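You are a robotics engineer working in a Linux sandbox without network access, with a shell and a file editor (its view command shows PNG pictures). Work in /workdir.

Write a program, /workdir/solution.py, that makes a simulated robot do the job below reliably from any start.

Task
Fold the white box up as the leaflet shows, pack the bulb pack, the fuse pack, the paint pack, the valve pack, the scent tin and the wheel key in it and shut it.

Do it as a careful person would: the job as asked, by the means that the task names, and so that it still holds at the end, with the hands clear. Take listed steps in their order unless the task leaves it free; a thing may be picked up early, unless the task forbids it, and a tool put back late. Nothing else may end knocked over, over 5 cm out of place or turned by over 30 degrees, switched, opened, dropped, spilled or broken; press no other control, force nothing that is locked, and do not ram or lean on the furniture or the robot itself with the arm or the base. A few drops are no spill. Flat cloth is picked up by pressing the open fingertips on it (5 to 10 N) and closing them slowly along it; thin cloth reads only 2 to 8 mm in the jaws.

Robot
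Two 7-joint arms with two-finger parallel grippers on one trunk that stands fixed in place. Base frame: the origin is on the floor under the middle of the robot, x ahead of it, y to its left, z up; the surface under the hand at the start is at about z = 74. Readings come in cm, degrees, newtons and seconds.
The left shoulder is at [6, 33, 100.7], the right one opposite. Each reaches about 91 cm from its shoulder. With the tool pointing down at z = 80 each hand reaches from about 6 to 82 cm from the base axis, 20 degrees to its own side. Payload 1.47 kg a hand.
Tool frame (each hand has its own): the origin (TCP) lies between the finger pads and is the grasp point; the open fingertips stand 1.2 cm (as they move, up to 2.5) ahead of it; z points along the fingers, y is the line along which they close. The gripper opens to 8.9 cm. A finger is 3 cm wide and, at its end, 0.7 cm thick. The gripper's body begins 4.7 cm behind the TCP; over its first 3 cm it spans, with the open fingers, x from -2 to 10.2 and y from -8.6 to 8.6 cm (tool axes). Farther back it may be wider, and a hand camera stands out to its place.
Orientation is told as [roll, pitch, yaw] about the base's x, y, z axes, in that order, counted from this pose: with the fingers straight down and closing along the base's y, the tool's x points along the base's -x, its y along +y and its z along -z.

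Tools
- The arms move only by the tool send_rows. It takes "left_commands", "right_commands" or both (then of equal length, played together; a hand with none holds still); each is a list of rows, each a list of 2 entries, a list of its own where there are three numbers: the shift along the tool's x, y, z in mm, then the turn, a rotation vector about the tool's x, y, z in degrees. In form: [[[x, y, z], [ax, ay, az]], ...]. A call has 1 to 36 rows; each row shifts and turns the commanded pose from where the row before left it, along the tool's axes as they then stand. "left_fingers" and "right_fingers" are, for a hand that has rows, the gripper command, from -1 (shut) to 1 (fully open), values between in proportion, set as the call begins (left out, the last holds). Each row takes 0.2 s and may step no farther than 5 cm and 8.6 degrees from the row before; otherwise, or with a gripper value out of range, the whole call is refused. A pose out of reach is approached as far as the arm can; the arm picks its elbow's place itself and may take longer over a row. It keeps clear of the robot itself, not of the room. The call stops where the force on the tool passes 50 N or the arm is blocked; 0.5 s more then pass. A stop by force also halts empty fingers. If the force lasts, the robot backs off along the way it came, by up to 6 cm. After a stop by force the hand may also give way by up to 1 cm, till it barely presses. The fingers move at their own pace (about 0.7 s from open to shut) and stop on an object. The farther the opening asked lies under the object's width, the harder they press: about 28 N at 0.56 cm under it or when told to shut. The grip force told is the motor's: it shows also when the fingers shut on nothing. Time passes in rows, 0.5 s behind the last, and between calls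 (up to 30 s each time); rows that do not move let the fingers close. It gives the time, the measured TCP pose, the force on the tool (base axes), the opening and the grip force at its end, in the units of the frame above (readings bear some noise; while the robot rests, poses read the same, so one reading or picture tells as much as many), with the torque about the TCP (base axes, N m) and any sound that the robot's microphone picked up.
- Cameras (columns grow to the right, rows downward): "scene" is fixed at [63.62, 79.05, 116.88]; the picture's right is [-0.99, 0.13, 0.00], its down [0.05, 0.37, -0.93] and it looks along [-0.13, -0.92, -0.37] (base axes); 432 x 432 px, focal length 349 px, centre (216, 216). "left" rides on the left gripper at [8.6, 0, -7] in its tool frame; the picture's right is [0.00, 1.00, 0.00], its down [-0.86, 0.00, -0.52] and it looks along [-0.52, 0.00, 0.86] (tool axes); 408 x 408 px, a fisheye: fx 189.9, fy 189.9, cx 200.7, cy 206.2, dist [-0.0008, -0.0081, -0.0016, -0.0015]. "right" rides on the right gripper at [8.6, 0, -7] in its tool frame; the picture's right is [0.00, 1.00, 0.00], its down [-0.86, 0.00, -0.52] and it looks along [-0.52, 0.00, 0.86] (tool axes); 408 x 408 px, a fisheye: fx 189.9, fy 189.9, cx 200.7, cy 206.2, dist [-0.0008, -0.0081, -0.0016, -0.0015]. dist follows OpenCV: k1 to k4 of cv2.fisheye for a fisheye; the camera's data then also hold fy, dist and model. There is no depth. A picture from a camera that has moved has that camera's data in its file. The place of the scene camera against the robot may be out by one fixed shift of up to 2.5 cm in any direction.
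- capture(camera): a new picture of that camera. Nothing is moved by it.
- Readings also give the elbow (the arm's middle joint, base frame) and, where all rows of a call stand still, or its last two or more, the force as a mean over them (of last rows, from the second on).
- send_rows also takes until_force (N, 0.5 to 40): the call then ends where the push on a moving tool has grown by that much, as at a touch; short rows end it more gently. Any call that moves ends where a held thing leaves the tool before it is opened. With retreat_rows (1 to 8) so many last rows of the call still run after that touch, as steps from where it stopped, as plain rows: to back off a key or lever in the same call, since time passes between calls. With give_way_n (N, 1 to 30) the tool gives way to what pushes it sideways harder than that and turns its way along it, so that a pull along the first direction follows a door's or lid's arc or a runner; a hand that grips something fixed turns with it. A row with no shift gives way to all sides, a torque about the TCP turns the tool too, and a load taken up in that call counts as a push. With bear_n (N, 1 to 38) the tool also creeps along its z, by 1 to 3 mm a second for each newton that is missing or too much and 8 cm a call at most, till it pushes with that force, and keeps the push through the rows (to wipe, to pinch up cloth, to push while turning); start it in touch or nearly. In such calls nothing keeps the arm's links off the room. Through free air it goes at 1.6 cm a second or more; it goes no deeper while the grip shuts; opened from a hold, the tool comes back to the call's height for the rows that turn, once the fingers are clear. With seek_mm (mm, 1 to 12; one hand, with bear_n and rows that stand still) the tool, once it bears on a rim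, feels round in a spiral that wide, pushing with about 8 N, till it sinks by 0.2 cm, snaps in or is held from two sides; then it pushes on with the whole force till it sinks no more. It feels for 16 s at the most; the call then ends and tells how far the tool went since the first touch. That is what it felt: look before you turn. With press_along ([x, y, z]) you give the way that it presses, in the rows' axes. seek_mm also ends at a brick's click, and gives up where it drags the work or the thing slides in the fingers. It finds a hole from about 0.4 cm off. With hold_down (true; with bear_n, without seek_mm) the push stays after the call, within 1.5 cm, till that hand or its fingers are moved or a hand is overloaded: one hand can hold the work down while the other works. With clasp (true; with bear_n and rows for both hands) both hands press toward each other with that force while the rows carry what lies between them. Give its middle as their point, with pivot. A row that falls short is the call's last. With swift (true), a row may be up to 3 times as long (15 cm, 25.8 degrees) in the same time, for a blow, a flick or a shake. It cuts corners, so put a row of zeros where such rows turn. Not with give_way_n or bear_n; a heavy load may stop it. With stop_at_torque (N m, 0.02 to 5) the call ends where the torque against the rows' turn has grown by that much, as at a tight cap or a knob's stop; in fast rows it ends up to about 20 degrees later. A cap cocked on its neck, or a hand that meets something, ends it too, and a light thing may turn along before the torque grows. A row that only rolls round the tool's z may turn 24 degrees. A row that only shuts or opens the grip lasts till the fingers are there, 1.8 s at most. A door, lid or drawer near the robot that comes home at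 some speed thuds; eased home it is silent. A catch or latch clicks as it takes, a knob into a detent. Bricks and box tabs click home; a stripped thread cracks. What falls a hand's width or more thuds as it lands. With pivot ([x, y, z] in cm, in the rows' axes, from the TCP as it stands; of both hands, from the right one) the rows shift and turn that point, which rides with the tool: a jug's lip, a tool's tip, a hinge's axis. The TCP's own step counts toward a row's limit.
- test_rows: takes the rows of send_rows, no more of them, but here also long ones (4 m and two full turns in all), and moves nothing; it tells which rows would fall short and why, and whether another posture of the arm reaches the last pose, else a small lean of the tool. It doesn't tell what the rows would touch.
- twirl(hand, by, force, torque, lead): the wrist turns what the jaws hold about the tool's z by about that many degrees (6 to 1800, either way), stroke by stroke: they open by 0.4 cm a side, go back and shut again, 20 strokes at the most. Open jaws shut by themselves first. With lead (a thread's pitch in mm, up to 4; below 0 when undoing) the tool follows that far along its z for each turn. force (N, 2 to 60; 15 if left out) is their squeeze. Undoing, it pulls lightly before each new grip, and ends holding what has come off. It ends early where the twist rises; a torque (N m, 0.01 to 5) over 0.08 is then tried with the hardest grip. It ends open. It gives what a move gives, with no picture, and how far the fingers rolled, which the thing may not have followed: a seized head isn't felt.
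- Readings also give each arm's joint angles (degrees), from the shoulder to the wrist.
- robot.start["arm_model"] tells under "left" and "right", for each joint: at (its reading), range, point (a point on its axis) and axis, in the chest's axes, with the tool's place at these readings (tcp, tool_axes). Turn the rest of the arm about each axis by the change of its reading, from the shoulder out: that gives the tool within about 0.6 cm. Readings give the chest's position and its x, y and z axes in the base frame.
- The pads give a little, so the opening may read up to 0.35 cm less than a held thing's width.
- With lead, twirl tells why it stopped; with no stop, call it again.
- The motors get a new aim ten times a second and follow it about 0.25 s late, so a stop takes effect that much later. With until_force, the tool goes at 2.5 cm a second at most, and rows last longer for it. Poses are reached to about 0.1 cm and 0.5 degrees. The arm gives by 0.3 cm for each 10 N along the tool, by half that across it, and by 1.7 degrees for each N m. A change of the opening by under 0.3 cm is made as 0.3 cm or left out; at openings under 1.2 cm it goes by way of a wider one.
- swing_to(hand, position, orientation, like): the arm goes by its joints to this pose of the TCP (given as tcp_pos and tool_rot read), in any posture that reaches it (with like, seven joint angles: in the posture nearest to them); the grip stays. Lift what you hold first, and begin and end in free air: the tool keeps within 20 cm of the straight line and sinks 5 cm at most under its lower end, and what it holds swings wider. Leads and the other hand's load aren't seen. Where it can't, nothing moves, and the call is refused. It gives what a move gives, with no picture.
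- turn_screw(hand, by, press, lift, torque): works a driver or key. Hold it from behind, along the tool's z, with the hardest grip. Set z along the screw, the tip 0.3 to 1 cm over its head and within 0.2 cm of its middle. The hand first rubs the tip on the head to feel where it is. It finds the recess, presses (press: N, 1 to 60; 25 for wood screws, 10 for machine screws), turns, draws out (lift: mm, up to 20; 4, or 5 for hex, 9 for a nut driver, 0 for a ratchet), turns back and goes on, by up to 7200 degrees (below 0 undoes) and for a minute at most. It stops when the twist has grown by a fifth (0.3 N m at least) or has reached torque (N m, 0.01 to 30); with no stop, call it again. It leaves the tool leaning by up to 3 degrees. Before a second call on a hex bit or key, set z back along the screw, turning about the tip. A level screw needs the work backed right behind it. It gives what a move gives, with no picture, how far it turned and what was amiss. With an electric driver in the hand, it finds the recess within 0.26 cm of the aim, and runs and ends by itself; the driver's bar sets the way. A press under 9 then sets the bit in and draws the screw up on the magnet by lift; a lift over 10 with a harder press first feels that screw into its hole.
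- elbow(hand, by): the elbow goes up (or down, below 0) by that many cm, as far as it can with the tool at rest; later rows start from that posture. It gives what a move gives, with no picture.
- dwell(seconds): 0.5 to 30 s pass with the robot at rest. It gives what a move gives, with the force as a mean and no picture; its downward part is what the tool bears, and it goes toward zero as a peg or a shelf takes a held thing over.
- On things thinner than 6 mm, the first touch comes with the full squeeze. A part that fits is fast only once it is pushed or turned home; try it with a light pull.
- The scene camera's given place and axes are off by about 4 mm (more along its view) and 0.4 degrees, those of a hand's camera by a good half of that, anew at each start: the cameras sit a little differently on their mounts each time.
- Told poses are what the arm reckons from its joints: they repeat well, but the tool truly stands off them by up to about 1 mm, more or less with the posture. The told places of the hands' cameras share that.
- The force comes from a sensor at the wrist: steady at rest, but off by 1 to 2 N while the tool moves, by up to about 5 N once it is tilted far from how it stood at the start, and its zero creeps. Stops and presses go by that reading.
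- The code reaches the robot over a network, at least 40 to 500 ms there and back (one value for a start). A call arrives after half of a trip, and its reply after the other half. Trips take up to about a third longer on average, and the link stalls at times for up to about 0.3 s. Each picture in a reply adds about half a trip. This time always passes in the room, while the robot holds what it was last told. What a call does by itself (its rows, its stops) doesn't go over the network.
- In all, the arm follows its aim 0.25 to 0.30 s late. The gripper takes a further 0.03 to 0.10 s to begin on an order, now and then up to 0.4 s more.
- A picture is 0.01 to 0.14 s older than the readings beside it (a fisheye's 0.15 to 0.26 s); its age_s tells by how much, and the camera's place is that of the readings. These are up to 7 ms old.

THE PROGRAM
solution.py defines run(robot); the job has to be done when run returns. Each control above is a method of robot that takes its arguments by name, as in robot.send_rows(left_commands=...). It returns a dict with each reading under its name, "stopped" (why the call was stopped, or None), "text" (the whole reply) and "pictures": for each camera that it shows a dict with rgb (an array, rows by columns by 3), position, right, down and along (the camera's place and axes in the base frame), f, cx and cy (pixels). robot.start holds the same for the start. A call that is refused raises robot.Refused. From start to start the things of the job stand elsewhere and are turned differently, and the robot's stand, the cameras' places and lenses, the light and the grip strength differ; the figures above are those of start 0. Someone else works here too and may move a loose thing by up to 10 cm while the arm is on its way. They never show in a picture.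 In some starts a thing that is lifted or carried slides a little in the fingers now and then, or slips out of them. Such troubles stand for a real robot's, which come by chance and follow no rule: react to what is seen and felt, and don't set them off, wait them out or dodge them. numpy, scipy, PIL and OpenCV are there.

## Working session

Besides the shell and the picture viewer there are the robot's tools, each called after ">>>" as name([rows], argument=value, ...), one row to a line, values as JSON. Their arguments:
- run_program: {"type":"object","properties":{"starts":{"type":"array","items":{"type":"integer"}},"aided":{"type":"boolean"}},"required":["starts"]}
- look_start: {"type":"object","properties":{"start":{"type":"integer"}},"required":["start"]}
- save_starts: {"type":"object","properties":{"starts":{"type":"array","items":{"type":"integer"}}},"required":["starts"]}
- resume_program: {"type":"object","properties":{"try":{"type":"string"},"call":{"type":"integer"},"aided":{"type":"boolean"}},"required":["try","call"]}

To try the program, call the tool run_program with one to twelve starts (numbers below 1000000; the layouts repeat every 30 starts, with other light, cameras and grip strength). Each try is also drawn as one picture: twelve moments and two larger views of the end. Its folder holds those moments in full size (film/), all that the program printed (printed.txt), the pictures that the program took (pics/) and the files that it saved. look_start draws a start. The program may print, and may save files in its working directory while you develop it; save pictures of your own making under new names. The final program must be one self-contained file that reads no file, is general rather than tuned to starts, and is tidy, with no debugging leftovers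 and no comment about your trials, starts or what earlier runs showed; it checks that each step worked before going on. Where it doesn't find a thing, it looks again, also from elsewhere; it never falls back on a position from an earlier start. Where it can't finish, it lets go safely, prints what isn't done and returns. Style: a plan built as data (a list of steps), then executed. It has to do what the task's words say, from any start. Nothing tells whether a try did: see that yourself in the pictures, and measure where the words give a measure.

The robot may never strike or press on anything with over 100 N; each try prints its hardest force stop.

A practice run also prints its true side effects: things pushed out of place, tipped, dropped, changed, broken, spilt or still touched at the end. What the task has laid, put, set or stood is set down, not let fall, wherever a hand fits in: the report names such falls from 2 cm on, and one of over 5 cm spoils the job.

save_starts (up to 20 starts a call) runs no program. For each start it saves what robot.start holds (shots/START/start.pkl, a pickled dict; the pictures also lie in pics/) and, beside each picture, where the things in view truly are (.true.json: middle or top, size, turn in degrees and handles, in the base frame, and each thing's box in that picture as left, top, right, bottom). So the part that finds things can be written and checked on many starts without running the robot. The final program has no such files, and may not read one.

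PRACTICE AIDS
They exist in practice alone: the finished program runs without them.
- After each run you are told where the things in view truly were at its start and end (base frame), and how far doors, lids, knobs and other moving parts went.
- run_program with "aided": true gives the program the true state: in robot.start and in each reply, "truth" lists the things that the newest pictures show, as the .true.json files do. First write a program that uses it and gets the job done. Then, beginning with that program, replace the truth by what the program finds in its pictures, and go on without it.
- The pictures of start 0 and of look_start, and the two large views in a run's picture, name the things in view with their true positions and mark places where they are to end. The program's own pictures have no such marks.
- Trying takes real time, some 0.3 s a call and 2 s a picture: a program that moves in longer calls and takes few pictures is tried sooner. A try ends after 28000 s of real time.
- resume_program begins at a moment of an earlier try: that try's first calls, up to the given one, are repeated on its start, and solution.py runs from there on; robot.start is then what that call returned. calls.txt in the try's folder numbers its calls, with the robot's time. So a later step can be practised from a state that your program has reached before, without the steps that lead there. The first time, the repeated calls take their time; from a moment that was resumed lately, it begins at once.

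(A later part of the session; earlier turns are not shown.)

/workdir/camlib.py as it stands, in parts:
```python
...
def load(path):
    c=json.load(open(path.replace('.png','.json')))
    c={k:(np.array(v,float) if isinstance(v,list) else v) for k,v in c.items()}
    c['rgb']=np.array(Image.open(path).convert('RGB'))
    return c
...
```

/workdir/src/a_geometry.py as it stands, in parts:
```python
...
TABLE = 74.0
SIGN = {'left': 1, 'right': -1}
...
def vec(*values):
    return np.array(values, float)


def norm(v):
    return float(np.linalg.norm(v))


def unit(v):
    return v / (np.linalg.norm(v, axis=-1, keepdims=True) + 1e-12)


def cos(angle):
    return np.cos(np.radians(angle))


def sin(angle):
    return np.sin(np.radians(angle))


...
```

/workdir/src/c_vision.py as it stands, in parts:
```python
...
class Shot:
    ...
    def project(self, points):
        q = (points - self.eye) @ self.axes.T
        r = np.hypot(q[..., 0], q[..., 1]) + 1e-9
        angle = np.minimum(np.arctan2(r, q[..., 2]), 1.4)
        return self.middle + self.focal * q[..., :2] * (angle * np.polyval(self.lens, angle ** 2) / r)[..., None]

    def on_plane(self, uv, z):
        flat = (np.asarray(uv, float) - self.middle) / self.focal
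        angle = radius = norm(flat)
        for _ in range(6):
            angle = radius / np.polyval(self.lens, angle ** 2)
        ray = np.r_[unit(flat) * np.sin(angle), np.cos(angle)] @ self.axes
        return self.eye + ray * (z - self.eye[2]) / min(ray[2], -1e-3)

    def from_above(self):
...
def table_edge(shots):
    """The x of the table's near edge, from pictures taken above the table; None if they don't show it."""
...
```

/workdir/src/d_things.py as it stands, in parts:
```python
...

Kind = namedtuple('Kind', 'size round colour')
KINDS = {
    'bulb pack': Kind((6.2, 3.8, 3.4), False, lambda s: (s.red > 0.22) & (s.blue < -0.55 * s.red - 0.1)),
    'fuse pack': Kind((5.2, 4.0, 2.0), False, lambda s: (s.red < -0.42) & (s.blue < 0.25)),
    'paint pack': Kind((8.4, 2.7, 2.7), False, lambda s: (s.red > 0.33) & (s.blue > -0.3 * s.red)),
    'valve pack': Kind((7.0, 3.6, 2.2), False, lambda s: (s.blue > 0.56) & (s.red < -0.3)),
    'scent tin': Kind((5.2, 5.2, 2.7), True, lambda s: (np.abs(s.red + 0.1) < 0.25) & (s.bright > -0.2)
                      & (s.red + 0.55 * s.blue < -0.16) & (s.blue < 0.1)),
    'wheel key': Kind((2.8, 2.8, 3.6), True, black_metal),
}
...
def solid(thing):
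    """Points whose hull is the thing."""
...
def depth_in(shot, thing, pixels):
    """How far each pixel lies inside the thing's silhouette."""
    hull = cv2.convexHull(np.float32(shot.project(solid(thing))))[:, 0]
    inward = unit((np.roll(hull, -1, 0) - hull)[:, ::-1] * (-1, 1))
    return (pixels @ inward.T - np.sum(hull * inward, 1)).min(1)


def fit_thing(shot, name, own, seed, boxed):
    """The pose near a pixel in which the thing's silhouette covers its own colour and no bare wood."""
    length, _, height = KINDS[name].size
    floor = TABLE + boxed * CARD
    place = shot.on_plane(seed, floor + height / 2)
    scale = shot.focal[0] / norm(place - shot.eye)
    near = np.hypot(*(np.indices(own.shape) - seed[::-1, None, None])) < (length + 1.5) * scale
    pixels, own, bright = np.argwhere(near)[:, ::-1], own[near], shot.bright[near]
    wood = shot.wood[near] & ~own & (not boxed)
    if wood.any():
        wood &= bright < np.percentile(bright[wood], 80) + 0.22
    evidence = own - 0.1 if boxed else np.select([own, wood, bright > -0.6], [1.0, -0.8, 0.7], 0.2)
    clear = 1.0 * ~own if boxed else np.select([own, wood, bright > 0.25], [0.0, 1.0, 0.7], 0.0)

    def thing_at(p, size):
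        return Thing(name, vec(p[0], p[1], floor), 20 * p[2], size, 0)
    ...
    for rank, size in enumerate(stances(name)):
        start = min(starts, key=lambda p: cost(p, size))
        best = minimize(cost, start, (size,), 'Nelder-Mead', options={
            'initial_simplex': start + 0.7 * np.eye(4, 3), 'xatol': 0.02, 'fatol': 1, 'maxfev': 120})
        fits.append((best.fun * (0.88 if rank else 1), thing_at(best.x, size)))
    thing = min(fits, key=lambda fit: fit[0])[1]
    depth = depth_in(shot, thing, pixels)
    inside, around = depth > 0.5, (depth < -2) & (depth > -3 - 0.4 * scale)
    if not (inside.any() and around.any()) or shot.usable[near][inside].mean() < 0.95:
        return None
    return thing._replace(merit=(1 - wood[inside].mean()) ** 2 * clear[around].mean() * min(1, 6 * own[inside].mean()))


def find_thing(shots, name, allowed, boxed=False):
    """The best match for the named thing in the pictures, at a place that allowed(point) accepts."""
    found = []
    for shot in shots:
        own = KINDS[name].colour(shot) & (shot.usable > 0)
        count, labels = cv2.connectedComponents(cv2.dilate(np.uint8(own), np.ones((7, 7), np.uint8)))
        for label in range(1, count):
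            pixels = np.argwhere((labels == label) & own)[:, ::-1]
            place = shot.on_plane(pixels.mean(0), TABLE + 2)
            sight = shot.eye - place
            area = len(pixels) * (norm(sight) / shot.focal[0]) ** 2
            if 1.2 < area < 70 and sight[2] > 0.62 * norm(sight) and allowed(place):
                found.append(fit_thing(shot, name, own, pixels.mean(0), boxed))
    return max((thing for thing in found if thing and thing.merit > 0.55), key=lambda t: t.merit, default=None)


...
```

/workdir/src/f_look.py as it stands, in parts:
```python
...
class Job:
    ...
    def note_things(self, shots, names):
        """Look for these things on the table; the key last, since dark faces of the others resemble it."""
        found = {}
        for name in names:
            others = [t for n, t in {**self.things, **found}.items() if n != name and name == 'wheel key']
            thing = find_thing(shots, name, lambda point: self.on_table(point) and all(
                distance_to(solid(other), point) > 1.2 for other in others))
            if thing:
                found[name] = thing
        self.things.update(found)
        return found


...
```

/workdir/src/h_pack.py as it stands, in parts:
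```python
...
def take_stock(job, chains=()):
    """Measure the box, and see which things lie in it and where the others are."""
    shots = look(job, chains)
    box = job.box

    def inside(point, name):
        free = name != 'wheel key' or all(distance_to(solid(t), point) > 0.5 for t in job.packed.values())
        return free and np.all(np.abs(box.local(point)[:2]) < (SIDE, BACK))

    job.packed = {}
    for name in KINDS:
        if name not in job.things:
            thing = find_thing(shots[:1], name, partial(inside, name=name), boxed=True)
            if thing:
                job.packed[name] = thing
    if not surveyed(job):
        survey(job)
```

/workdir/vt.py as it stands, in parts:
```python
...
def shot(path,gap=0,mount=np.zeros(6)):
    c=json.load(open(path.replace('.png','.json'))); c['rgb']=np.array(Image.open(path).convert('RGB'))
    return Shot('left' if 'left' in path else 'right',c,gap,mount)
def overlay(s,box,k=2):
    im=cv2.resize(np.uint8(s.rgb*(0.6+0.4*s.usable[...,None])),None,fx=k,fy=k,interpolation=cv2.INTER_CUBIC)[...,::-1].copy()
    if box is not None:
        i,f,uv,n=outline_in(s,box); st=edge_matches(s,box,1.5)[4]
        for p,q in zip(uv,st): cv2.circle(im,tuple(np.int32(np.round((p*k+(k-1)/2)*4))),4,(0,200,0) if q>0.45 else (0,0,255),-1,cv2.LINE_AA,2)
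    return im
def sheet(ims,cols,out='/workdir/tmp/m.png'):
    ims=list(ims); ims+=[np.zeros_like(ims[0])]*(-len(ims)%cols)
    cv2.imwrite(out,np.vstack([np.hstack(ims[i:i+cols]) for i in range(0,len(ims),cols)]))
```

```bash
cd /workdir && cat runs/046_start1/notes.txt; sed -n 1,60p runs/046_start1/log.txt | cut -c1-230; ls runs/046_start1 runs/046_start1/pics | head -60
```

```text
[0 c7 t12] find the box and the thing (16.5 -14.9 444.3) err[0.03 0.02] 0.3 tilt0 
  TROUBLE at 19: the wheel key is not where it was
[1 c27 t44] make room for the folding (16.5 -14.9 444.3) err[0.03 0.02] 0.3 tilt0 
  TROUBLE at 37: the wheel key is not in the grip
[1 c39 t73] make room for the folding (16.5 -14.9 444.3) err[0.03 0.02] 0.3 tilt0 
  TROUBLE at 49: the wheel key is not in the grip
[1 c51 t92] make room for the folding (16.5 -14.9 444.3) err[0.03 0.02] 0.3 tilt0 
  TROUBLE at 58: the wheel key is not in the grip
[1 c60 t108] make room for the folding (16.5 -14.9 444.3) err[0.03 0.02] 0.3 tilt0 
FAILED at 1 make room for the folding
1 t=4 l* p[55.17, 17.36, 98.06] F[-0.2, 0.0, -0.1] g0.0/22.4 | r* p[37.83, -26.69, 106.53] F[-0.5, 0.1, -0.4] g0.0/23.6 
--- 0 find the box and the things #0
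2 t=9 l* p[40.8, 32.94, 103.54] F[-0.2, 0.5, 0.1] g0.0/22.4 | r* p[40.76, -33.03, 103.64] F[-0.5, 0.0, 0.1] g0.0/22.4 
3 capture {'camera': 'left'}
4 capture {'camera': 'right'}
5 t=12 l* p[61.24, 32.97, 101.97] F[0.2, 0.3, 0.0] g0.0/22.2 | r* p[61.13, -32.98, 102.06] F[-0.2, 0.2, -0.2] g0.0/23.2 
6 capture {'camera': 'left'}
7 capture {'camera': 'right'}
[0 c7 t12] find the box and the thing (16.5 -14.9 444.3) err[0.03 0.02] 0.3 tilt0 
--- 1 make room for the folding #0
8 t=16 l p[61.24, 32.95, 101.96] F[0.1, 0.1, -0.1] g0.0/22.2 | r* p[42.0, -41.98, 101.05] F[0.3, 0.6, -0.2] g0.0/21.9 
9 t=20 l* p[43.91, 9.28, 87.72] F[0.3, 0.1, -0.1] g5.24/0.1 | r p[42.0, -41.98, 101.03] F[-0.4, 0.1, 0.3] g0.0/22.7 
10 capture {'camera': 'left'}
11 t=23 l* p[42.06, 42.05, 100.99] F[0.0, 0.0, -0.4] g5.24/0.1 | r p[42.0, -41.99, 101.02] F[0.0, 0.1, -0.1] g0.0/22.6 
12 t=28 l p[42.05, 41.99, 100.95] F[0.1, 0.2, 0.1] g5.24/0.1 | r* p[48.05, 0.09, 87.75] F[-0.4, 0.0, -0.3] g5.19/0.1 
13 capture {'camera': 'right'}
14 t=30 l* p[42.05, 41.99, 100.95] F[0.1, 0.0, 0.1] g5.24/0.0 | r p[48.05, 0.08, 87.76] F[-0.6, 0.1, -0.2] g5.19/0.1 
15 t=32 l p[42.06, 41.96, 100.95] F[0.2, 0.2, 0.2] g5.24/0.1 | r* p[53.4, -8.37, 87.78] F[-0.3, -0.1, -0.2] g5.19/0.1 
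16 capture {'camera': 'right'}
17 t=33 l* p[42.06, 41.96, 100.95] F[0.1, 0.1, 0.2] g5.24/0.1 | r p[53.39, -8.37, 87.78] F[-0.2, -0.2, 0.0] g5.19/0.1 
18 t=35 l p[42.05, 41.98, 100.95] F[-0.1, 0.2, 0.1] g5.24/0.0 | r* p[50.67, -4.15, 87.74] F[0.1, -0.2, -0.3] g5.19/0.1 
19 capture {'camera': 'right'}
  TROUBLE at 19: the wheel key is not where it was
20 t=36 l p[42.05, 41.98, 100.95] F[0.0, 0.1, 0.0] g5.24/0.1 | r* p[50.67, -4.15, 87.74] F[0.2, -0.1, -0.2] g5.19/0.1 
21 t=37 l* p[42.05, 41.98, 100.95] F[0.1, 0.1, 0.1] g5.24/0.0 | r p[50.67, -4.15, 87.74] F[0.0, -0.5, -0.1] g5.19/0.1 
22 t=41 l* p[40.78, 33.02, 103.52] F[0.1, 0.1, -0.1] g0.0/21.2 | r* p[40.71, -33.02, 103.68] F[-0.5, 0.1, 0.1] g0.0/21.7 
23 capture {'camera': 'left'}
24 capture {'camera': 'right'}
25 t=44 l* p[61.23, 32.94, 101.93] F[0.1, 0.0, -0.2] g0.0/21.2 | r* p[61.15, -33.02, 102.01] F[-0.4, -0.1, 0.0] g0.0/21.6 
26 capture {'camera': 'left'}
27 capture {'camera': 'right'}
[1 c27 t44] make room for the folding (16.5 -14.9 444.3) err[0.03 0.02] 0.3 tilt0 
--- 1 make room for the folding #1
28 t=48 l p[61.22, 32.92, 101.93] F[0.1, -0.2, 0.0] g0.0/22.0 | r* p[41.94, -42.1, 101.01] F[0.0, 0.0, -0.2] g0.0/22.1 
29 t=52 l* p[43.98, 9.25, 87.72] F[0.1, 0.1, -0.1] g5.19/0.0 | r p[42.03, -42.02, 101.08] F[-0.3, -0.5, 0.1] g0.0/22.0 
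30 capture {'camera': 'left'}
31 t=55 l* p[42.09, 42.02, 100.92] F[0.0, 0.0, 0.0] g5.19/0.1 | r p[42.04, -42.0, 101.08] F[-0.7, 0.0, 0.1] g0.0/21.5 
32 t=59 l p[42.1, 41.99, 100.88] F[0.2, 0.3, -0.1] g5.19/0.0 | r* p[48.25, 0.78, 87.86] F[-0.6, 0.1, -0.1] g5.17/0.2 
33 capture {'camera': 'right'}
34 t=61 l p[42.12, 41.97, 100.87] F[0.0, 0.3, -0.2] g5.19/0.0 | r* p[54.08, -2.6, 82.3] F[0.2, 0.0, -0.5] g5.17/0.1 
35 t=64 l p[42.11, 41.98, 100.87] F[0.0, 0.3, -0.3] g5.19/0.1 | r* p[54.09, -2.55, 77.77] F[-0.1, 0.1, -0.4] g5.17/0.1 
36 t=66 l p[42.11, 41.98, 100.87] F[0.0, 0.3, -0.1] g5.19/0.1 | r* p[54.08, -2.56, 77.76] F[-0.2, 0.0, -0.4] g2.35/0.0 
37 t=68 l p[42.11, 41.98, 100.87] F[0.0, 0.4, -0.2] g5.19/0.1 | r* p[54.08, -2.56, 77.76] F[-0.5, 0.2, -0.3] g5.17/0.1 
  TROUBLE at 37: the wheel key is not in the grip
38 t=72 l p[42.11, 41.98, 100.87] F[0.1, 0.4, -0.5] g5.19/0.2 | r* p[52.12, -1.45, 84.21] F[-0.2, -0.1, 0.0] g5.17/0.1 
39 t=73 l* p[42.11, 41.98, 100.88] F[0.0, 0.2, -0.3] g5.19/0.0 | r p[52.15, -1.46, 84.18] F[-0.2, -0.1, 0.0] g5.17/0.0 
[1 c39 t73] make room for the folding (16.5 -14.9 444.3) err[0.03 0.02] 0.3 tilt0 
--- 1 make room for the folding #2
40 t=74 l* p[42.11, 41.98, 100.87] F[0.1, 0.3, -0.3] g5.19/0.1 | r p[52.15, -1.47, 84.19] F[-0.5, -0.1, -0.1] g5.17/0.1 
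41 t=76 l p[42.1, 41.98, 100.87] F[-0.1, 0.4, -0.4] g5.19/0.0 | r* p[51.51, -4.1, 87.88] F[-0.1, 0.2, -0.3] g5.17/0.1 
42 capture {'camera': 'right'}
43 t=78 l* p[42.11, 41.98, 100.87] F[-0.1, 0.4, -0.3] g5.19/0.0 | r p[51.53, -4.08, 87.76] F[-0.3, 0.1, -0.7] g5.17/0.0 
44 t=79 l p[42.1, 41.98, 100.87] F[-0.1, 0.4, -0.3] g5.19/0.1 | r* p[48.97, 0.22, 87.78] F[-0.4, -0.5, -0.3] g5.17/0.1 
45 capture {'camera': 'right'}
46 t=81 l p[42.11, 41.96, 100.87] F[-0.3, 0.1, -0.2] g5.19/0.1 | r* p[54.02, -2.7, 82.37] F[0.1, 0.0, -0.5] g5.17/0.1 
47 t=84 l p[42.11, 41.97, 100.88] F[-0.2, 0.1, -0.2] g5.19/0.1 | r* p[53.96, -2.65, 77.79] F[-0.2, 0.3, -0.4] g5.17/0.1 
48 t=86 l p[42.11, 41.97, 100.88] F[-0.2, 0.2, -0.1] g5.19/0.0 | r* p[53.95, -2.66, 77.8] F[-0.5, 0.2, -0.5] g2.35/0.1 
49 t=88 l p[42.11, 41.97, 100.88] F[-0.3, 0.2, -0.2] g5.19/0.1 | r* p[53.95, -2.66, 77.8] F[-0.2, -0.1, -0.5] g5.17/0.2 
  TROUBLE at 49: the wheel key is not in the grip
50 t=92 l p[42.12, 41.97, 100.88] F[-0.1, 0.0, -0.4] g5.19/0.1 | r* p[51.46, -1.16, 85.15] F[0.2, 0.0, -0.1] g5.17/0.0 
runs/046_start1:
calls.txt
dev.pkl
film
film.png
log.txt
notes.txt
pics
printed.txt
solution.py

runs/046_start1/pics:
000_left.json
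000_left.png
000_right.json
000_right.png
000_scene.json
000_scene.png
004_left.json
004_left.png
005_right.json
005_right.png
007_left.json
007_left.png
008_right.json
008_right.png
012_left.json
012_left.png
016_right.json
016_right.png
020_right.json
020_right.png
024_right.json
024_right.png
029_left.json
029_left.png
030_right.json
030_right.png
032_left.json
032_left.png
033_right.json
033_right.png
037_left.json
037_left.png
041_right.json
041_right.png
053_right.json
053_right.png
057_right.json
057_right.png
068_right.json
068_right.png
```

```bash
cd /workdir && cat mont.py | head -30; python - <<'E'
from PIL import Image
fs=['012_left','016_right','020_right','024_right','037_left','041_right','053_right','057_right']
W=Image.new('RGB',(408*4,408*2))
for i,f in enumerate(fs):
    W.paste(Image.open(f'runs/046_start1/pics/{f}.png'),(408*(i%4),408*(i//4)))
W.save('tmp/m.png')
E
cat runs/046_start1/printed.txt | head -20
```

```text
import sys
from PIL import Image, ImageDraw
def mont(files,out,cols=3,scale=1.5,crop=None):
    ims=[Image.open(f).convert('RGB') for f in files]
    if crop: ims=[i.crop(crop) for i in ims]
    w=int(max(i.width for i in ims)*scale); h=int(max(i.height for i in ims)*scale)
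    cols=min(cols,len(ims))
    M=Image.new('RGB',(w*cols,h*((len(ims)+cols-1)//cols)))
    for k,i in enumerate(ims):
        j=i.resize((int(i.width*scale),int(i.height*scale)),Image.LANCZOS)
        ImageDraw.Draw(j).text((3,3),files[k].split('/')[-1],fill=(255,0,0))
        M.paste(j,(w*(k%cols),h*(k//cols)))
    M.save(out)
if __name__=='__main__':
    mont(sys.argv[4:],sys.argv[1],int(sys.argv[2]),float(sys.argv[3]))
FAILED at 1 make room for the folding t=108 troubles 4
```

View /workdir/tmp/m.png

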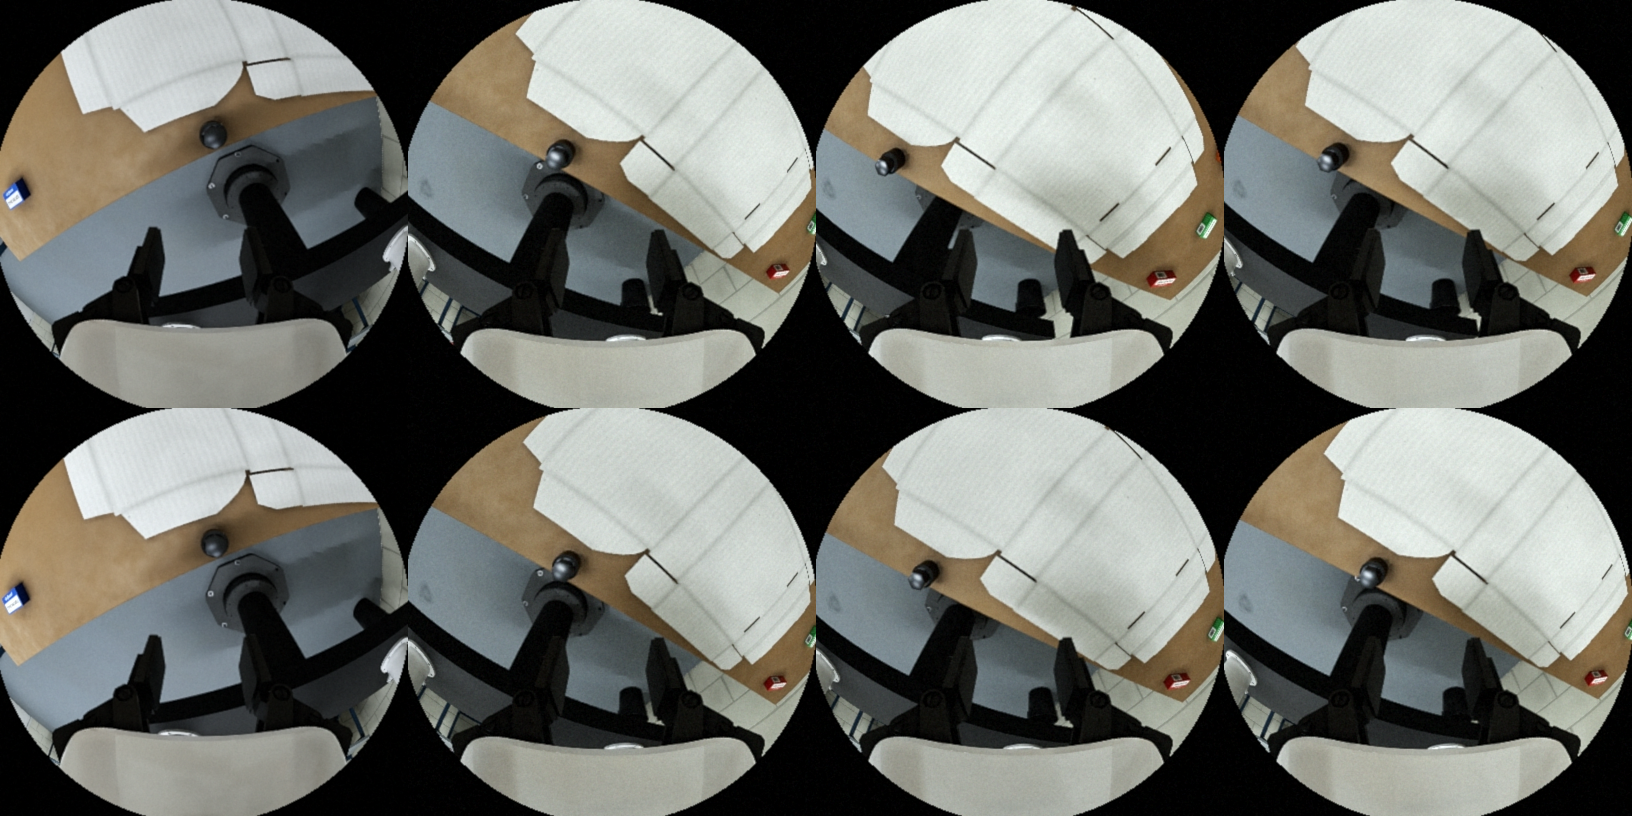

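```bash
cd /workdir && cat vt.py; echo ------; cat tmp/t9.py; echo -----; cat tmp/t11.py; echo ----; cat tmp/t4.py; ls shots | head -50 | tr '\n' ' '; ls runs | tail -22 | tr '\n' ' '
```

```text
import json,pickle,time
for f in ('a_geometry','b_box','c_vision','d_things'): exec(open(f'/workdir/src/{f}.py').read())
from PIL import Image
np.set_printoptions(precision=2,suppress=True,linewidth=200)
def shot(path,gap=0,mount=np.zeros(6)):
    c=json.load(open(path.replace('.png','.json'))); c['rgb']=np.array(Image.open(path).convert('RGB'))
    return Shot('left' if 'left' in path else 'right',c,gap,mount)
def overlay(s,box,k=2):
    im=cv2.resize(np.uint8(s.rgb*(0.6+0.4*s.usable[...,None])),None,fx=k,fy=k,interpolation=cv2.INTER_CUBIC)[...,::-1].copy()
    if box is not None:
        i,f,uv,n=outline_in(s,box); st=edge_matches(s,box,1.5)[4]
        for p,q in zip(uv,st): cv2.circle(im,tuple(np.int32(np.round((p*k+(k-1)/2)*4))),4,(0,200,0) if q>0.45 else (0,0,255),-1,cv2.LINE_AA,2)
    return im
def sheet(ims,cols,out='/workdir/tmp/m.png'):
    ims=list(ims); ims+=[np.zeros_like(ims[0])]*(-len(ims)%cols)
    cv2.imwrite(out,np.vstack([np.hstack(ims[i:i+cols]) for i in range(0,len(ims),cols)]))
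------
exec(open('/workdir/tmp/t4.py').read())
L=pickle.load(open('layouts.pkl','rb'))
for mode in ('survey','hover'):
 E={n:[] for n in KINDS}; t0=time.time()
 for s,d in D.items():
  e=L[s][0]; ok=lambda p:e+0.5<p[0]<e+55 and abs(p[1])<68
  for n in KINDS:
    sh=[Shot(h,pic,gap,np.zeros(6)) for tag,h,pic,gap,T,j in d if tag==(n if mode=='hover' else mode)]
    t=d[-1][4][n]; c=vec(*t['centre']); f=find_thing(sh,n,ok)
    if f is None or norm(f.foot[:2]-c[:2])>1.5: print(mode,s,n,'BAD',f,c); continue
    E[n].append([*(f.foot[:2]-c[:2]),0 if KINDS[n].round else wrap(f.yaw-t['yaw'],180),f.merit,f.size!=KINDS[n].size])
 print(mode,time.time()-t0)
 for n,e in E.items(): e=np.array(e); print(n,len(e),e.mean(0),np.abs(e).max(0),e[:,3].min().round(2))
-----
exec(open('/workdir/vt.py').read())
L=pickle.load(open('layouts.pkl','rb')); E={n:[] for n in KINDS}
for s,(e,T) in L.items():
  for h in SIGN:
    x=shot(f'shots/{s}/pics/000_{h}.png',8.87)
    for n in KINDS:
        t=T[n]; c=vec(*t['centre']); uv=x.project(c+4*np.array([[1,1,0],[1,-1,0],[-1,1,0],[-1,-1,0]])); vis=pick(x.usable,uv,0).min()>0 and norm((c-x.eye)[:2])<35
        f=find_thing([x],n,lambda p:e+1<p[0]<e+52 and abs(p[1])<68)
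        if f and norm(f.foot[:2]-c[:2])>=2: print(s,h,n,'false',f.foot,'%.2f'%f.merit,c,vis)
        elif vis and not f: print(s,h,n,'missed',c)
        elif vis: E[n].append([*(f.foot[:2]-c[:2]),0 if KINDS[n].round else wrap(f.yaw-t['yaw'],180),f.merit,f.size!=KINDS[n].size])
for n,e in E.items(): e=np.array(e); print(n,len(e),e.mean(0),np.abs(e).max(0),e[:,3].min().round(2))
----
exec(open('/workdir/vt.py').read())
import glob
D={int(d.split('start')[1]):pickle.load(open(d+'/data.pkl','rb')) for d in sorted(glob.glob('runs/045_*'))}
0 1 10 11 12 13 14 15 16 17 18 19 2 20 21 22 23 24 25 26 27 28 29 3 4 5 6 7 8 9 032_start28 033_start28 034_start28 035_start28 036_start28 037_start28 038_start28 039_start28 040_start28 041_start28 042_start28 043_start28 044_start28 045_start1 045_start14 045_start16 045_start21 045_start25 045_start26 046_start1 046_start14 046_start28 
```

```bash
cd /workdir && python - <<'E'
import re
p='src/c_vision.py'; s=open(p).read()
s=s.replace('''        flat = (np.asarray(uv, float) - self.middle) / self.focal
        angle = radius = norm(flat)
        for _ in range(6):
            angle = radius / np.polyval(self.lens, angle ** 2)
        ray = np.r_[unit(flat) * np.sin(angle), np.cos(angle)] @ self.axes
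        return self.eye + ray * (z - self.eye[2]) / min(ray[2], -1e-3)
''','''        flat = (np.asarray(uv, float) - self.middle) / self.focal
        angle = radius = np.minimum(np.linalg.norm(flat, axis=-1, keepdims=True), 1.2)
        for _ in range(4):
            angle = radius / np.polyval(self.lens, angle ** 2)
        ray = np.concatenate([unit(flat) * np.sin(angle), np.cos(angle)], -1) @ self.axes
        return self.eye + ray * (z - self.eye[2]) / np.minimum(ray[..., 2:], -1e-3)
''')
open(p,'w').write(s)
p='src/d_things.py'; s=open(p).read()
s=s.replace("Kind = namedtuple('Kind', 'size round colour')","Kind = namedtuple('Kind', 'size round colour share', defaults=[0.17])     # share: of it that shows its colour")
s=s.replace("True, black_metal),","True, black_metal, 0.8),")
s=s.replace('''def fit_thing(shot, name, own, seed, boxed):''','''def fit_thing(shot, name, own, known, seed, boxed):''')
s=s.replace('''    near = np.hypot(*(np.indices(own.shape) - seed[::-1, None, None])) < (length + 1.5) * scale
''','''    near = known & (np.hypot(*(np.indices(own.shape) - seed[::-1, None, None])) < (length + 1.5) * scale)
''')
s=s.replace('''    return thing._replace(merit=(1 - wood[inside].mean()) ** 2 * clear[around].mean() * min(1, 6 * own[inside].mean()))


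def find_thing(shots, name, allowed, boxed=False):''','''    coloured = min(1, own[inside].mean() / KINDS[name].share)
    return thing._replace(merit=(1 - wood[inside].mean()) ** 2 * clear[around].mean() * coloured)


def find_thing(shots, name, edge, allowed, boxed=False):''')
s=s.replace('''        own = KINDS[name].colour(shot) & (shot.usable > 0)
''','''        known = shot.on_plane(np.moveaxis(np.indices(shot.usable.shape)[::-1], 0, -1), TABLE)[..., 0] > edge + 0.2
        own = KINDS[name].colour(shot) & (shot.usable > 0) & known
''')
s=s.replace("fit_thing(shot, name, own, pixels.mean(0), boxed))","fit_thing(shot, name, own, known, pixels.mean(0), boxed))")
open(p,'w').write(s)
E
sed -i 's/find_thing(sh,n,ok)/find_thing(sh,n,e,ok)/' tmp/t9.py; sed -i 's/find_thing(\[x\],n,lambda/find_thing([x],n,e,lambda/' tmp/t11.py
cat > tmp/t12.py <<'E'
exec(open('/workdir/vt.py').read())
for f in ['004_left','007_left','012_left','016_right','020_right','024_right','037_left','041_right','053_right','057_right']:
    x=shot(f'runs/046_start1/pics/{f}.png',0 if f<'01' else 5.2)
    print(f,find_thing([x],'wheel key',46.1,lambda p:46<p[0]<100 and abs(p[1])<68))
E
python tmp/t12.py; python tmp/t9.py & python tmp/t11.py; wait
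```

```text
004_left Thing(name='wheel key', foot=array([48.06,  5.75, 74.  ]), yaw=np.float64(12.948662873222613), size=(2.8, 2.8, 3.6), merit=np.float64(0.7064247807595319))
007_left Thing(name='wheel key', foot=array([47.52,  5.53, 74.  ]), yaw=np.float64(6.565891969802662), size=(2.8, 2.8, 3.6), merit=np.float64(0.9774018595041323))
012_left Thing(name='wheel key', foot=array([48.02,  5.84, 74.  ]), yaw=np.float64(13.648575512715976), size=(2.8, 2.8, 3.6), merit=np.float64(0.9835122363054253))
016_right Thing(name='wheel key', foot=array([47.73,  6.2 , 74.  ]), yaw=np.float64(4.903837037023526), size=(2.8, 2.8, 3.6), merit=np.float64(0.8942606105284933))
020_right Thing(name='wheel key', foot=array([47.19,  6.92, 74.  ]), yaw=np.float64(19.868602767682738), size=(2.8, 2.8, 3.6), merit=np.float64(0.8162478885135134))
024_right Thing(name='wheel key', foot=array([47.39,  6.53, 74.  ]), yaw=np.float64(12.247132569337358), size=(2.8, 2.8, 3.6), merit=np.float64(0.9144418912048805))
037_left Thing(name='wheel key', foot=array([47.99,  5.86, 74.  ]), yaw=np.float64(13.147335911447556), size=(2.8, 2.8, 3.6), merit=np.float64(0.9507061165389908))
041_right Thing(name='wheel key', foot=array([47.72,  6.15, 74.  ]), yaw=np.float64(11.158388943690374), size=(2.8, 2.8, 3.6), merit=np.float64(0.9219357074243059))
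053_right Thing(name='wheel key', foot=array([47.32,  6.6 , 74.  ]), yaw=np.float64(-13.451795302115501), size=(2.8, 2.8, 3.6), merit=np.float64(0.8917686657069726))
057_right Thing(name='wheel key', foot=array([47.59,  6.22, 74.  ]), yaw=np.float64(8.444226774753204), size=(2.8, 2.8, 3.6), merit=np.float64(0.905464135880861))
5 left wheel key missed [52.1 25.9 75.8]
21 right wheel key false [ 40.08 -20.76  74.  ] 0.67 [48.1 30.7 75.8] False
23 right paint pack missed [ 45.9 -31.6  75.3]
25 left wheel key missed [39.1 28.7 75.8]
bulb pack 9 [0.01 0.03 2.49 0.94 0.  ] [0.42 0.56 4.66 0.99 0.  ] 0.86
fuse pack 14 [0.11 0.07 0.9  0.98 0.  ] [0.37 0.47 5.71 1.   0.  ] 0.89
paint pack 11 [0.05 0.13 0.77 0.98 0.  ] [0.29 0.56 3.44 1.   0.  ] 0.9
valve pack 8 [ 0.09 -0.07  1.08  1.    0.  ] [0.31 0.47 1.96 1.   0.  ] 0.99
scent tin 14 [0.02 0.06 0.   1.   0.  ] [0.31 0.44 0.   1.   0.  ] 1.0
wheel key 15 [-0.01  0.13  0.    0.78  0.  ] [0.4  0.35 0.   0.92 0.  ] 0.58
survey 1 valve pack BAD None [57.4 39.4 75.1]
survey 14 wheel key BAD None [37.7 37.2 75.8]
survey 16 scent tin BAD None [49.2 30.4 75.3]
survey 21 wheel key BAD Thing(name='wheel key', foot=array([ 39.71, -20.56,  74.  ]), yaw=np.float64(6.812049094264991), size=(2.8, 2.8, 3.6), merit=np.float64(0.803125)) [48.1 30.7 75.8]
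survey 25 wheel key BAD None [39.1 28.7 75.8]
survey 26 scent tin BAD None [49.9 30.3 75.3]
survey 5.634476900100708
bulb pack 6 [-0.11 -0.19  1.94  0.94  0.  ] [0.62 0.53 3.01 0.99 0.  ] 0.87
fuse pack 6 [-0.06 -0.24  0.93  0.99  0.  ] [0.21 0.39 3.66 1.   0.  ] 0.97
paint pack 6 [-0.15 -0.21  1.31  0.99  0.  ] [0.36 0.39 2.6  1.   0.  ] 0.97
valve pack 5 [ 0.16 -0.03  0.31  0.97  0.  ] [0.55 0.43 1.19 1.   0.  ] 0.84
scent tin 4 [-0.14  0.08  0.    1.    0.  ] [0.33 0.38 0.   1.   0.  ] 1.0
wheel key 3 [-0.22  0.3   0.    0.97  0.  ] [0.68 1.33 0.   1.   0.  ] 0.94
hover 22.500436067581177
bulb pack 6 [ 0.03 -0.22  0.15  0.95  0.  ] [0.2  0.39 1.56 0.99 0.  ] 0.92
fuse pack 6 [ 0.   -0.1   0.07  0.92  0.  ] [0.29 0.21 0.97 0.95 0.  ] 0.85
paint pack 6 [ 0.02 -0.12  0.07  0.88  0.  ] [0.2  0.22 0.27 0.98 0.  ] 0.84
valve pack 6 [0.1  0.01 0.18 0.96 0.  ] [0.17 0.28 0.85 1.   0.  ] 0.87
scent tin 6 [-0.01 -0.05  0.    0.99  0.  ] [0.14 0.24 0.   1.   0.  ] 0.94
wheel key 6 [ 0.02 -0.01  0.    0.95  0.  ] [0.15 0.27 0.   1.   0.  ] 0.9
```

```bash
cd /workdir && cat > tmp/t13.py <<'E'
exec(open('/workdir/vt.py').read())
L=pickle.load(open('layouts.pkl','rb'))
_f=fit_thing; R=[]
def fit_thing(shot,name,own,known,seed,boxed):
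    t=_f(shot,name,own,known,seed,boxed)
    if t:
        px=np.argwhere(known)[:,::-1]; d=depth_in(shot,t,px); R.append((t,own[known][d>0.5].mean()))
    return t
KINDS['wheel key']=KINDS['wheel key']._replace(share=0.01)
def rep(tag,x,e,c):
    R.clear(); find_thing([x],'wheel key',e,lambda p:e<p[0]<e+52 and abs(p[1])<68)
    for t,sh in R:
        if t.merit>0.4: print(tag,'TRUE ' if norm(t.foot[:2]-c[:2])<2 else 'false',t.foot[:2],'merit %.2f share %.2f'%(t.merit,sh))
for s,(e,T) in L.items():
  for h in SIGN: rep(f'{s}{h}',shot(f'shots/{s}/pics/000_{h}.png',8.87),e,vec(*T['wheel key']['centre']))
for f in ['004_left','007_left','012_left','016_right','020_right','041_right']:
    rep(f,shot(f'runs/046_start1/pics/{f}.png',0 if f<'01' else 5.2),46.1,vec(48.1,5.9,0))
E
python tmp/t13.py
```

```text
0left TRUE  [58.45 26.44] merit 0.69 share 0.74
1left TRUE  [48.28  6.11] merit 0.84 share 0.88
1right false [50.71  7.5 ] merit 0.52 share 0.36
2left TRUE  [51.14 46.54] merit 0.68 share 0.69
3left TRUE  [51.2 43.8] merit 0.78 share 0.73
4left TRUE  [70.55 36.69] merit 0.66 share 0.71
5left TRUE  [52.4  26.29] merit 0.63 share 0.69
6left TRUE  [48.85 43.76] merit 0.69 share 0.69
6right false [ 53.25 -41.81] merit 0.61 share 0.13
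7left TRUE  [42.18 18.97] merit 0.84 share 0.74
7right TRUE  [41.88 19.73] merit 0.84 share 0.69
8left TRUE  [53.55 47.18] merit 0.60 share 0.72
9left TRUE  [55.2  40.81] merit 0.78 share 0.78
10left false [52.46 26.84] merit 0.57 share 0.02
12left false [56.79 32.11] merit 0.51 share 0.07
13right false [ 49.39 -32.47] merit 0.50 share 0.33
14left TRUE  [37.92 37.28] merit 0.89 share 0.82
14right false [44.42 30.  ] merit 0.48 share 0.18
15left false [39.28 18.52] merit 0.89 share 1.00
15left TRUE  [54.77 27.82] merit 0.78 share 0.77
15right false [ 39.45 -18.46] merit 0.75 share 0.95
15right false [39.35  8.23] merit 0.91 share 1.00
16left TRUE  [50.17 23.18] merit 0.85 share 0.79
19left TRUE  [43.31 40.21] merit 0.74 share 0.66
20right false [ 33.93 -13.01] merit 0.75 share 1.00
20right false [34.07 20.06] merit 0.89 share 0.90
21left TRUE  [47.97 30.7 ] merit 0.92 share 0.85
21right false [ 40.08 -20.76] merit 0.67 share 0.96
22left TRUE  [46.08 28.88] merit 0.90 share 0.88
23left false [53.05 27.7 ] merit 0.47 share 0.16
24left false [50.02 39.44] merit 0.49 share 0.06
24right false [ 64.73 -36.11] merit 0.43 share 0.16
25left TRUE  [38.77 28.95] merit 0.63 share 0.58
25left false [50.97 27.67] merit 0.52 share 0.17
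26left false [ 39.12 -20.33] merit 0.91 share 1.00
26left TRUE  [47.02 21.65] merit 0.85 share 0.77
26left false [75.03 10.72] merit 0.61 share 0.29
27left TRUE  [47.08 19.91] merit 0.89 share 0.85
27left false [55.93 37.05] merit 0.45 share 0.01
28left TRUE  [69.88 25.87] merit 0.66 share 0.81
29left TRUE  [43.42 25.68] merit 0.84 share 0.80
29right false [ 34.39 -37.36] merit 0.84 share 1.00
004_left TRUE  [48.06  5.75] merit 0.71 share 0.82
007_left false [58.26 40.98] merit 0.62 share 0.10
007_left TRUE  [47.52  5.53] merit 0.98 share 0.99
012_left false [53.29 -2.51] merit 0.63 share 0.15
012_left TRUE  [48.02  5.84] merit 0.98 share 0.97
016_right TRUE  [47.73  6.2 ] merit 0.96 share 0.74
020_right TRUE  [47.19  6.92] merit 0.82 share 0.95
041_right TRUE  [47.72  6.15] merit 0.97 share 0.76
041_right false [54.11 -2.52] merit 0.69 share 0.17
```

```bash
cd /workdir && sed -i 's/black_metal, 0.8)/black_metal, 0.6)/' src/d_things.py && cat > tmp/t14.py <<'E'
exec(open('/workdir/vt.py').read())
L=pickle.load(open('layouts.pkl','rb')); ims=[]
for s,h,p in [(15,'left',(39.28,18.52)),(15,'right',(39.45,-18.46)),(20,'right',(33.93,-13)),(21,'right',(40.08,-20.76)),(26,'left',(39.12,-20.33)),(29,'right',(34.39,-37.36))]:
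    x=shot(f'shots/{s}/pics/000_{h}.png',8.87); im=overlay(x,None,1); uv=x.project(vec(*p,75)); cv2.circle(im,tuple(np.int32(uv)),14,(0,0,255),1); ims.append(im); print(s,L[s][0],table_edge([shot(f'shots/{s}/pics/000_{g}.png',8.87) for g in SIGN]))
sheet(ims,3)
E
python tmp/t14.py
```

```text
15 40.5 40.700000000000294
15 40.5 40.700000000000294
20 34.75 35.00000000000021
21 40.25 40.30000000000029
26 40.25 41.1000000000003
29 35.25 35.60000000000022
```

View /workdir/tmp/m.png

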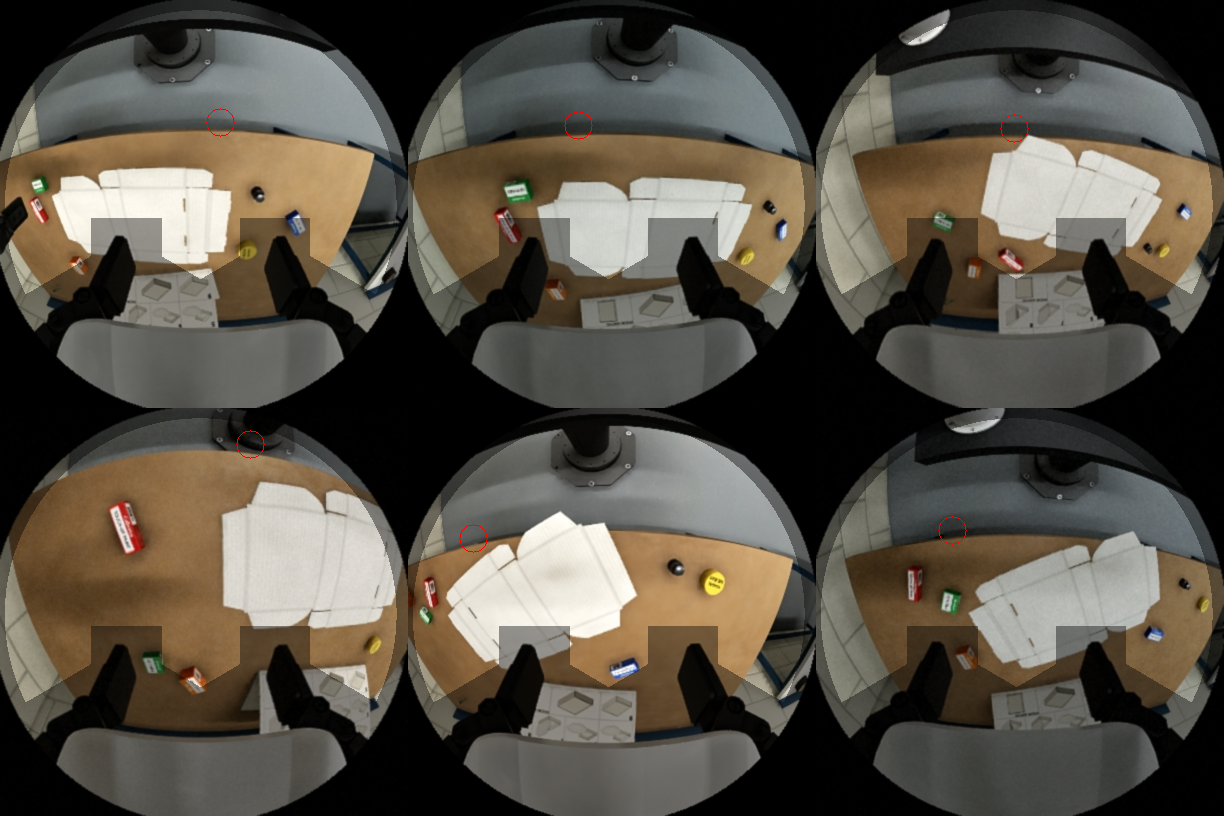

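```bash
cd /workdir && python - <<'E'
p='src/d_things.py'; s=open(p).read()
s=s.replace('''    if not (inside.any() and around.any()) or shot.usable[near][inside].mean() < 0.95:
        return None
''','''    area = cv2.contourArea(cv2.convexHull(np.float32(shot.project(solid(thing)))))
    if inside.sum() < 0.5 * area or not around.any() or shot.usable[near][inside].mean() < 0.95:
        return None
''')
s=s.replace("> edge + 0.2\n","> edge + 0.4\n")
s=s.replace('''    return max((thing for thing in found if thing and thing.merit > 0.55), key=lambda t: t.merit, default=None)''',
'''    found = [thing for thing in found if thing and thing.merit > 0.55 and allowed(thing.foot)]
    return max(found, key=lambda thing: thing.merit, default=None)''')
open(p,'w').write(s)
p='src/f_look.py'; s=open(p).read()
s=s.replace("find_thing(shots, name, lambda point","find_thing(shots, name, self.edge, lambda point")
open(p,'w').write(s)
p='src/h_pack.py'; s=open(p).read()
s=s.replace("find_thing(shots[:1], name, partial","find_thing(shots[:1], name, job.edge, partial")
open(p,'w').write(s)
E
python tmp/t11.py; python tmp/t12.py | cut -c1-70; grep -n "def hold\|def bear\|def press" -A16 lib.py steps.py | head -90
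```

```text
23 right paint pack missed [ 45.9 -31.6  75.3]
bulb pack 9 [0.01 0.03 2.49 0.94 0.  ] [0.42 0.56 4.66 0.99 0.  ] 0.86
fuse pack 14 [0.11 0.07 0.89 0.98 0.  ] [0.37 0.47 5.71 1.   0.  ] 0.88
paint pack 11 [0.05 0.13 0.77 0.98 0.  ] [0.29 0.56 3.44 1.   0.  ] 0.9
valve pack 8 [ 0.09 -0.07  1.08  1.    0.  ] [0.31 0.47 1.96 1.   0.  ] 0.99
scent tin 14 [0.02 0.06 0.   1.   0.  ] [0.31 0.44 0.   1.   0.  ] 1.0
wheel key 17 [-0.01  0.15  0.    0.79  0.  ] [0.4  0.39 0.   0.92 0.  ] 0.61
004_left Thing(name='wheel key', foot=array([47.85,  5.75, 74.  ]), ya
007_left None
012_left Thing(name='wheel key', foot=array([47.99,  5.83, 74.  ]), ya
016_right Thing(name='wheel key', foot=array([47.72,  6.19, 74.  ]), y
020_right None
024_right None
037_left Thing(name='wheel key', foot=array([47.95,  5.86, 74.  ]), ya
041_right Thing(name='wheel key', foot=array([47.72,  6.16, 74.  ]), y
053_right None
057_right Thing(name='wheel key', foot=array([47.58,  6.23, 74.  ]), y
lib.py:12:def bearing(v): return np.degrees(np.arctan2(v[1], v[0]))
lib.py-13-def turn(Ra, Rb): return np.degrees(Rot.from_matrix(Ra.T @ Rb).as_rotvec())
lib.py-14-def ahead(gap): return np.sqrt(30.25 - (gap / 2 - 0.895) ** 2) - 2.95
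lib.py-15-def tool(cam, toward=0, lean=0):
lib.py-16-    x = heading(cam)
lib.py-17-    return rot(heading(toward + 90), lean) @ np.c_[x, np.cross(-Z, x), -Z]
lib.py-18-def split(hand, p, R):
lib.py-19-    up = -R[:, 2]; axis = np.cross(Z, up); n = np.linalg.norm(axis)
lib.py-20-    swing = axis / n * np.arctan2(n, up[2]) if n > 1e-9 else np.zeros(3)
lib.py-21-    cam = bearing(Rot.from_rotvec(-swing).apply(R[:, 0]))
lib.py-22-    back = bearing(p - 20 * R[:, 2] - SHOULDER[hand]) + 180
lib.py-23-    return swing, back + SIGN[hand] * ((SIGN[hand] * (cam - back)) % 360)
lib.py-24-def between(hand, a, b, step, ang):
lib.py-25-    (sa, ta), (sb, tb) = split(hand, *a), split(hand, *b)
lib.py-26-    if np.linalg.norm(turn(a[1], b[1])) < 20: tb = ta + (tb - ta + 180) % 360 - 180
lib.py-27-    n = max(np.linalg.norm(b[0] - a[0]) / step, (np.degrees(np.linalg.norm(sb - sa)) + abs(tb - ta)) / ang)
lib.py-28-    return n, lambda t: (a[0] + (b[0] - a[0]) * t, Rot.from_rotvec(sa + (sb - sa) * t).as_matrix() @ tool(ta + (tb - ta) * t))
--
lib.py:78:    def bear(s, h, N, rounds=3):
lib.py-79-        for _ in range(rounds):
lib.py-80-            e = s.force(h) - Z * N
lib.py-81-            if np.linalg.norm(e) < 0.15 * N + 1: break
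lib.py-82-            p, R = s.aim[h]; r = unit((p - SHOULDER[h]) * vec(1, 1, 0))
lib.py-83-            d = e * vec(0.035, 0.035, 0.05) + 0.02 * (r * e[2] + Z * (r @ e))
lib.py-84-            s.go(h, (p + d, R), step=0.5)
lib.py-85-    def dump(s): pickle.dump(s.log, open('log.pkl', 'wb'))
lib.py-86-class Frame:
lib.py-87-    """a: away from the robot, v: toward the lid"""
lib.py-88-    def __init__(s, centre, lid):
lib.py-89-        v = heading(lid); s.side = 1 if v[1] > 0 else -1
lib.py-90-        s.c = vec(centre[0], centre[1], 74.0); s.B = np.c_[s.side * np.cross(v, Z), v, Z]
lib.py-91-        s.L, s.F = ('left', 'right')[::s.side]
lib.py-92-    def at(s, p, R, off=(0, 0, 2.48)):
lib.py-93-        return s.c + s.B @ (vec(*p) - R @ vec(*off)), s.B @ R @ np.diag([1.0, s.side, 1.0])
lib.py-94-    def loc(s, pose, off=(0, 0, 2.48)):
--
lib.py:105:def press(g, b, h, a, v, R, N, z=0.3, above=7):
lib.py-106-    off = lowest(R)
lib.py-107-    g.go(h, b.at((a, v, z + above), R, off), b.at((a, v, z + 0.4), R, off), gap=0)
lib.py-108-    g.go(h, b.at((a, v, z - 0.05), R, off), step=0.3)
lib.py-109-    g.bear(h, N, 4)
lib.py-110-def release(g, h, dz=8):
lib.py-111-    p, R = g.pose(h); g.go(h, (p + Z * 0.1, R), (p + Z * dz, R))
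lib.py-112-def park(g, b, h):
lib.py-113-    g.go(h, (vec(45, 32 * SIGN[h], 98), tool(180)))
lib.py-114-def drag(g, b, goal, N=10):
lib.py-115-    spots = {b.F: (0, -6), b.L: (0, 21)}; R = tool(180)
lib.py-116-    for h, (a, v) in spots.items(): g.go(h, b.at((a, v, 15), R), gap=0)
lib.py-117-    for h, (a, v) in spots.items(): press(g, b, h, a, v, R, N)
lib.py-118-    g.show('drag', b.F, b.L)
lib.py-119-    pre = {h: g.aim[h][0] - g.pose(h)[0] for h in spots}
lib.py-120-    g.move({h: [(goal.at((a, v, 0.3), R)[0] + pre[h], goal.at((a, v, 0.3), R)[1])] for h, (a, v) in spots.items()}, step=1.0, ang=2.5, still=2)
lib.py-121-    g.show('dragged', b.F, b.L)
```

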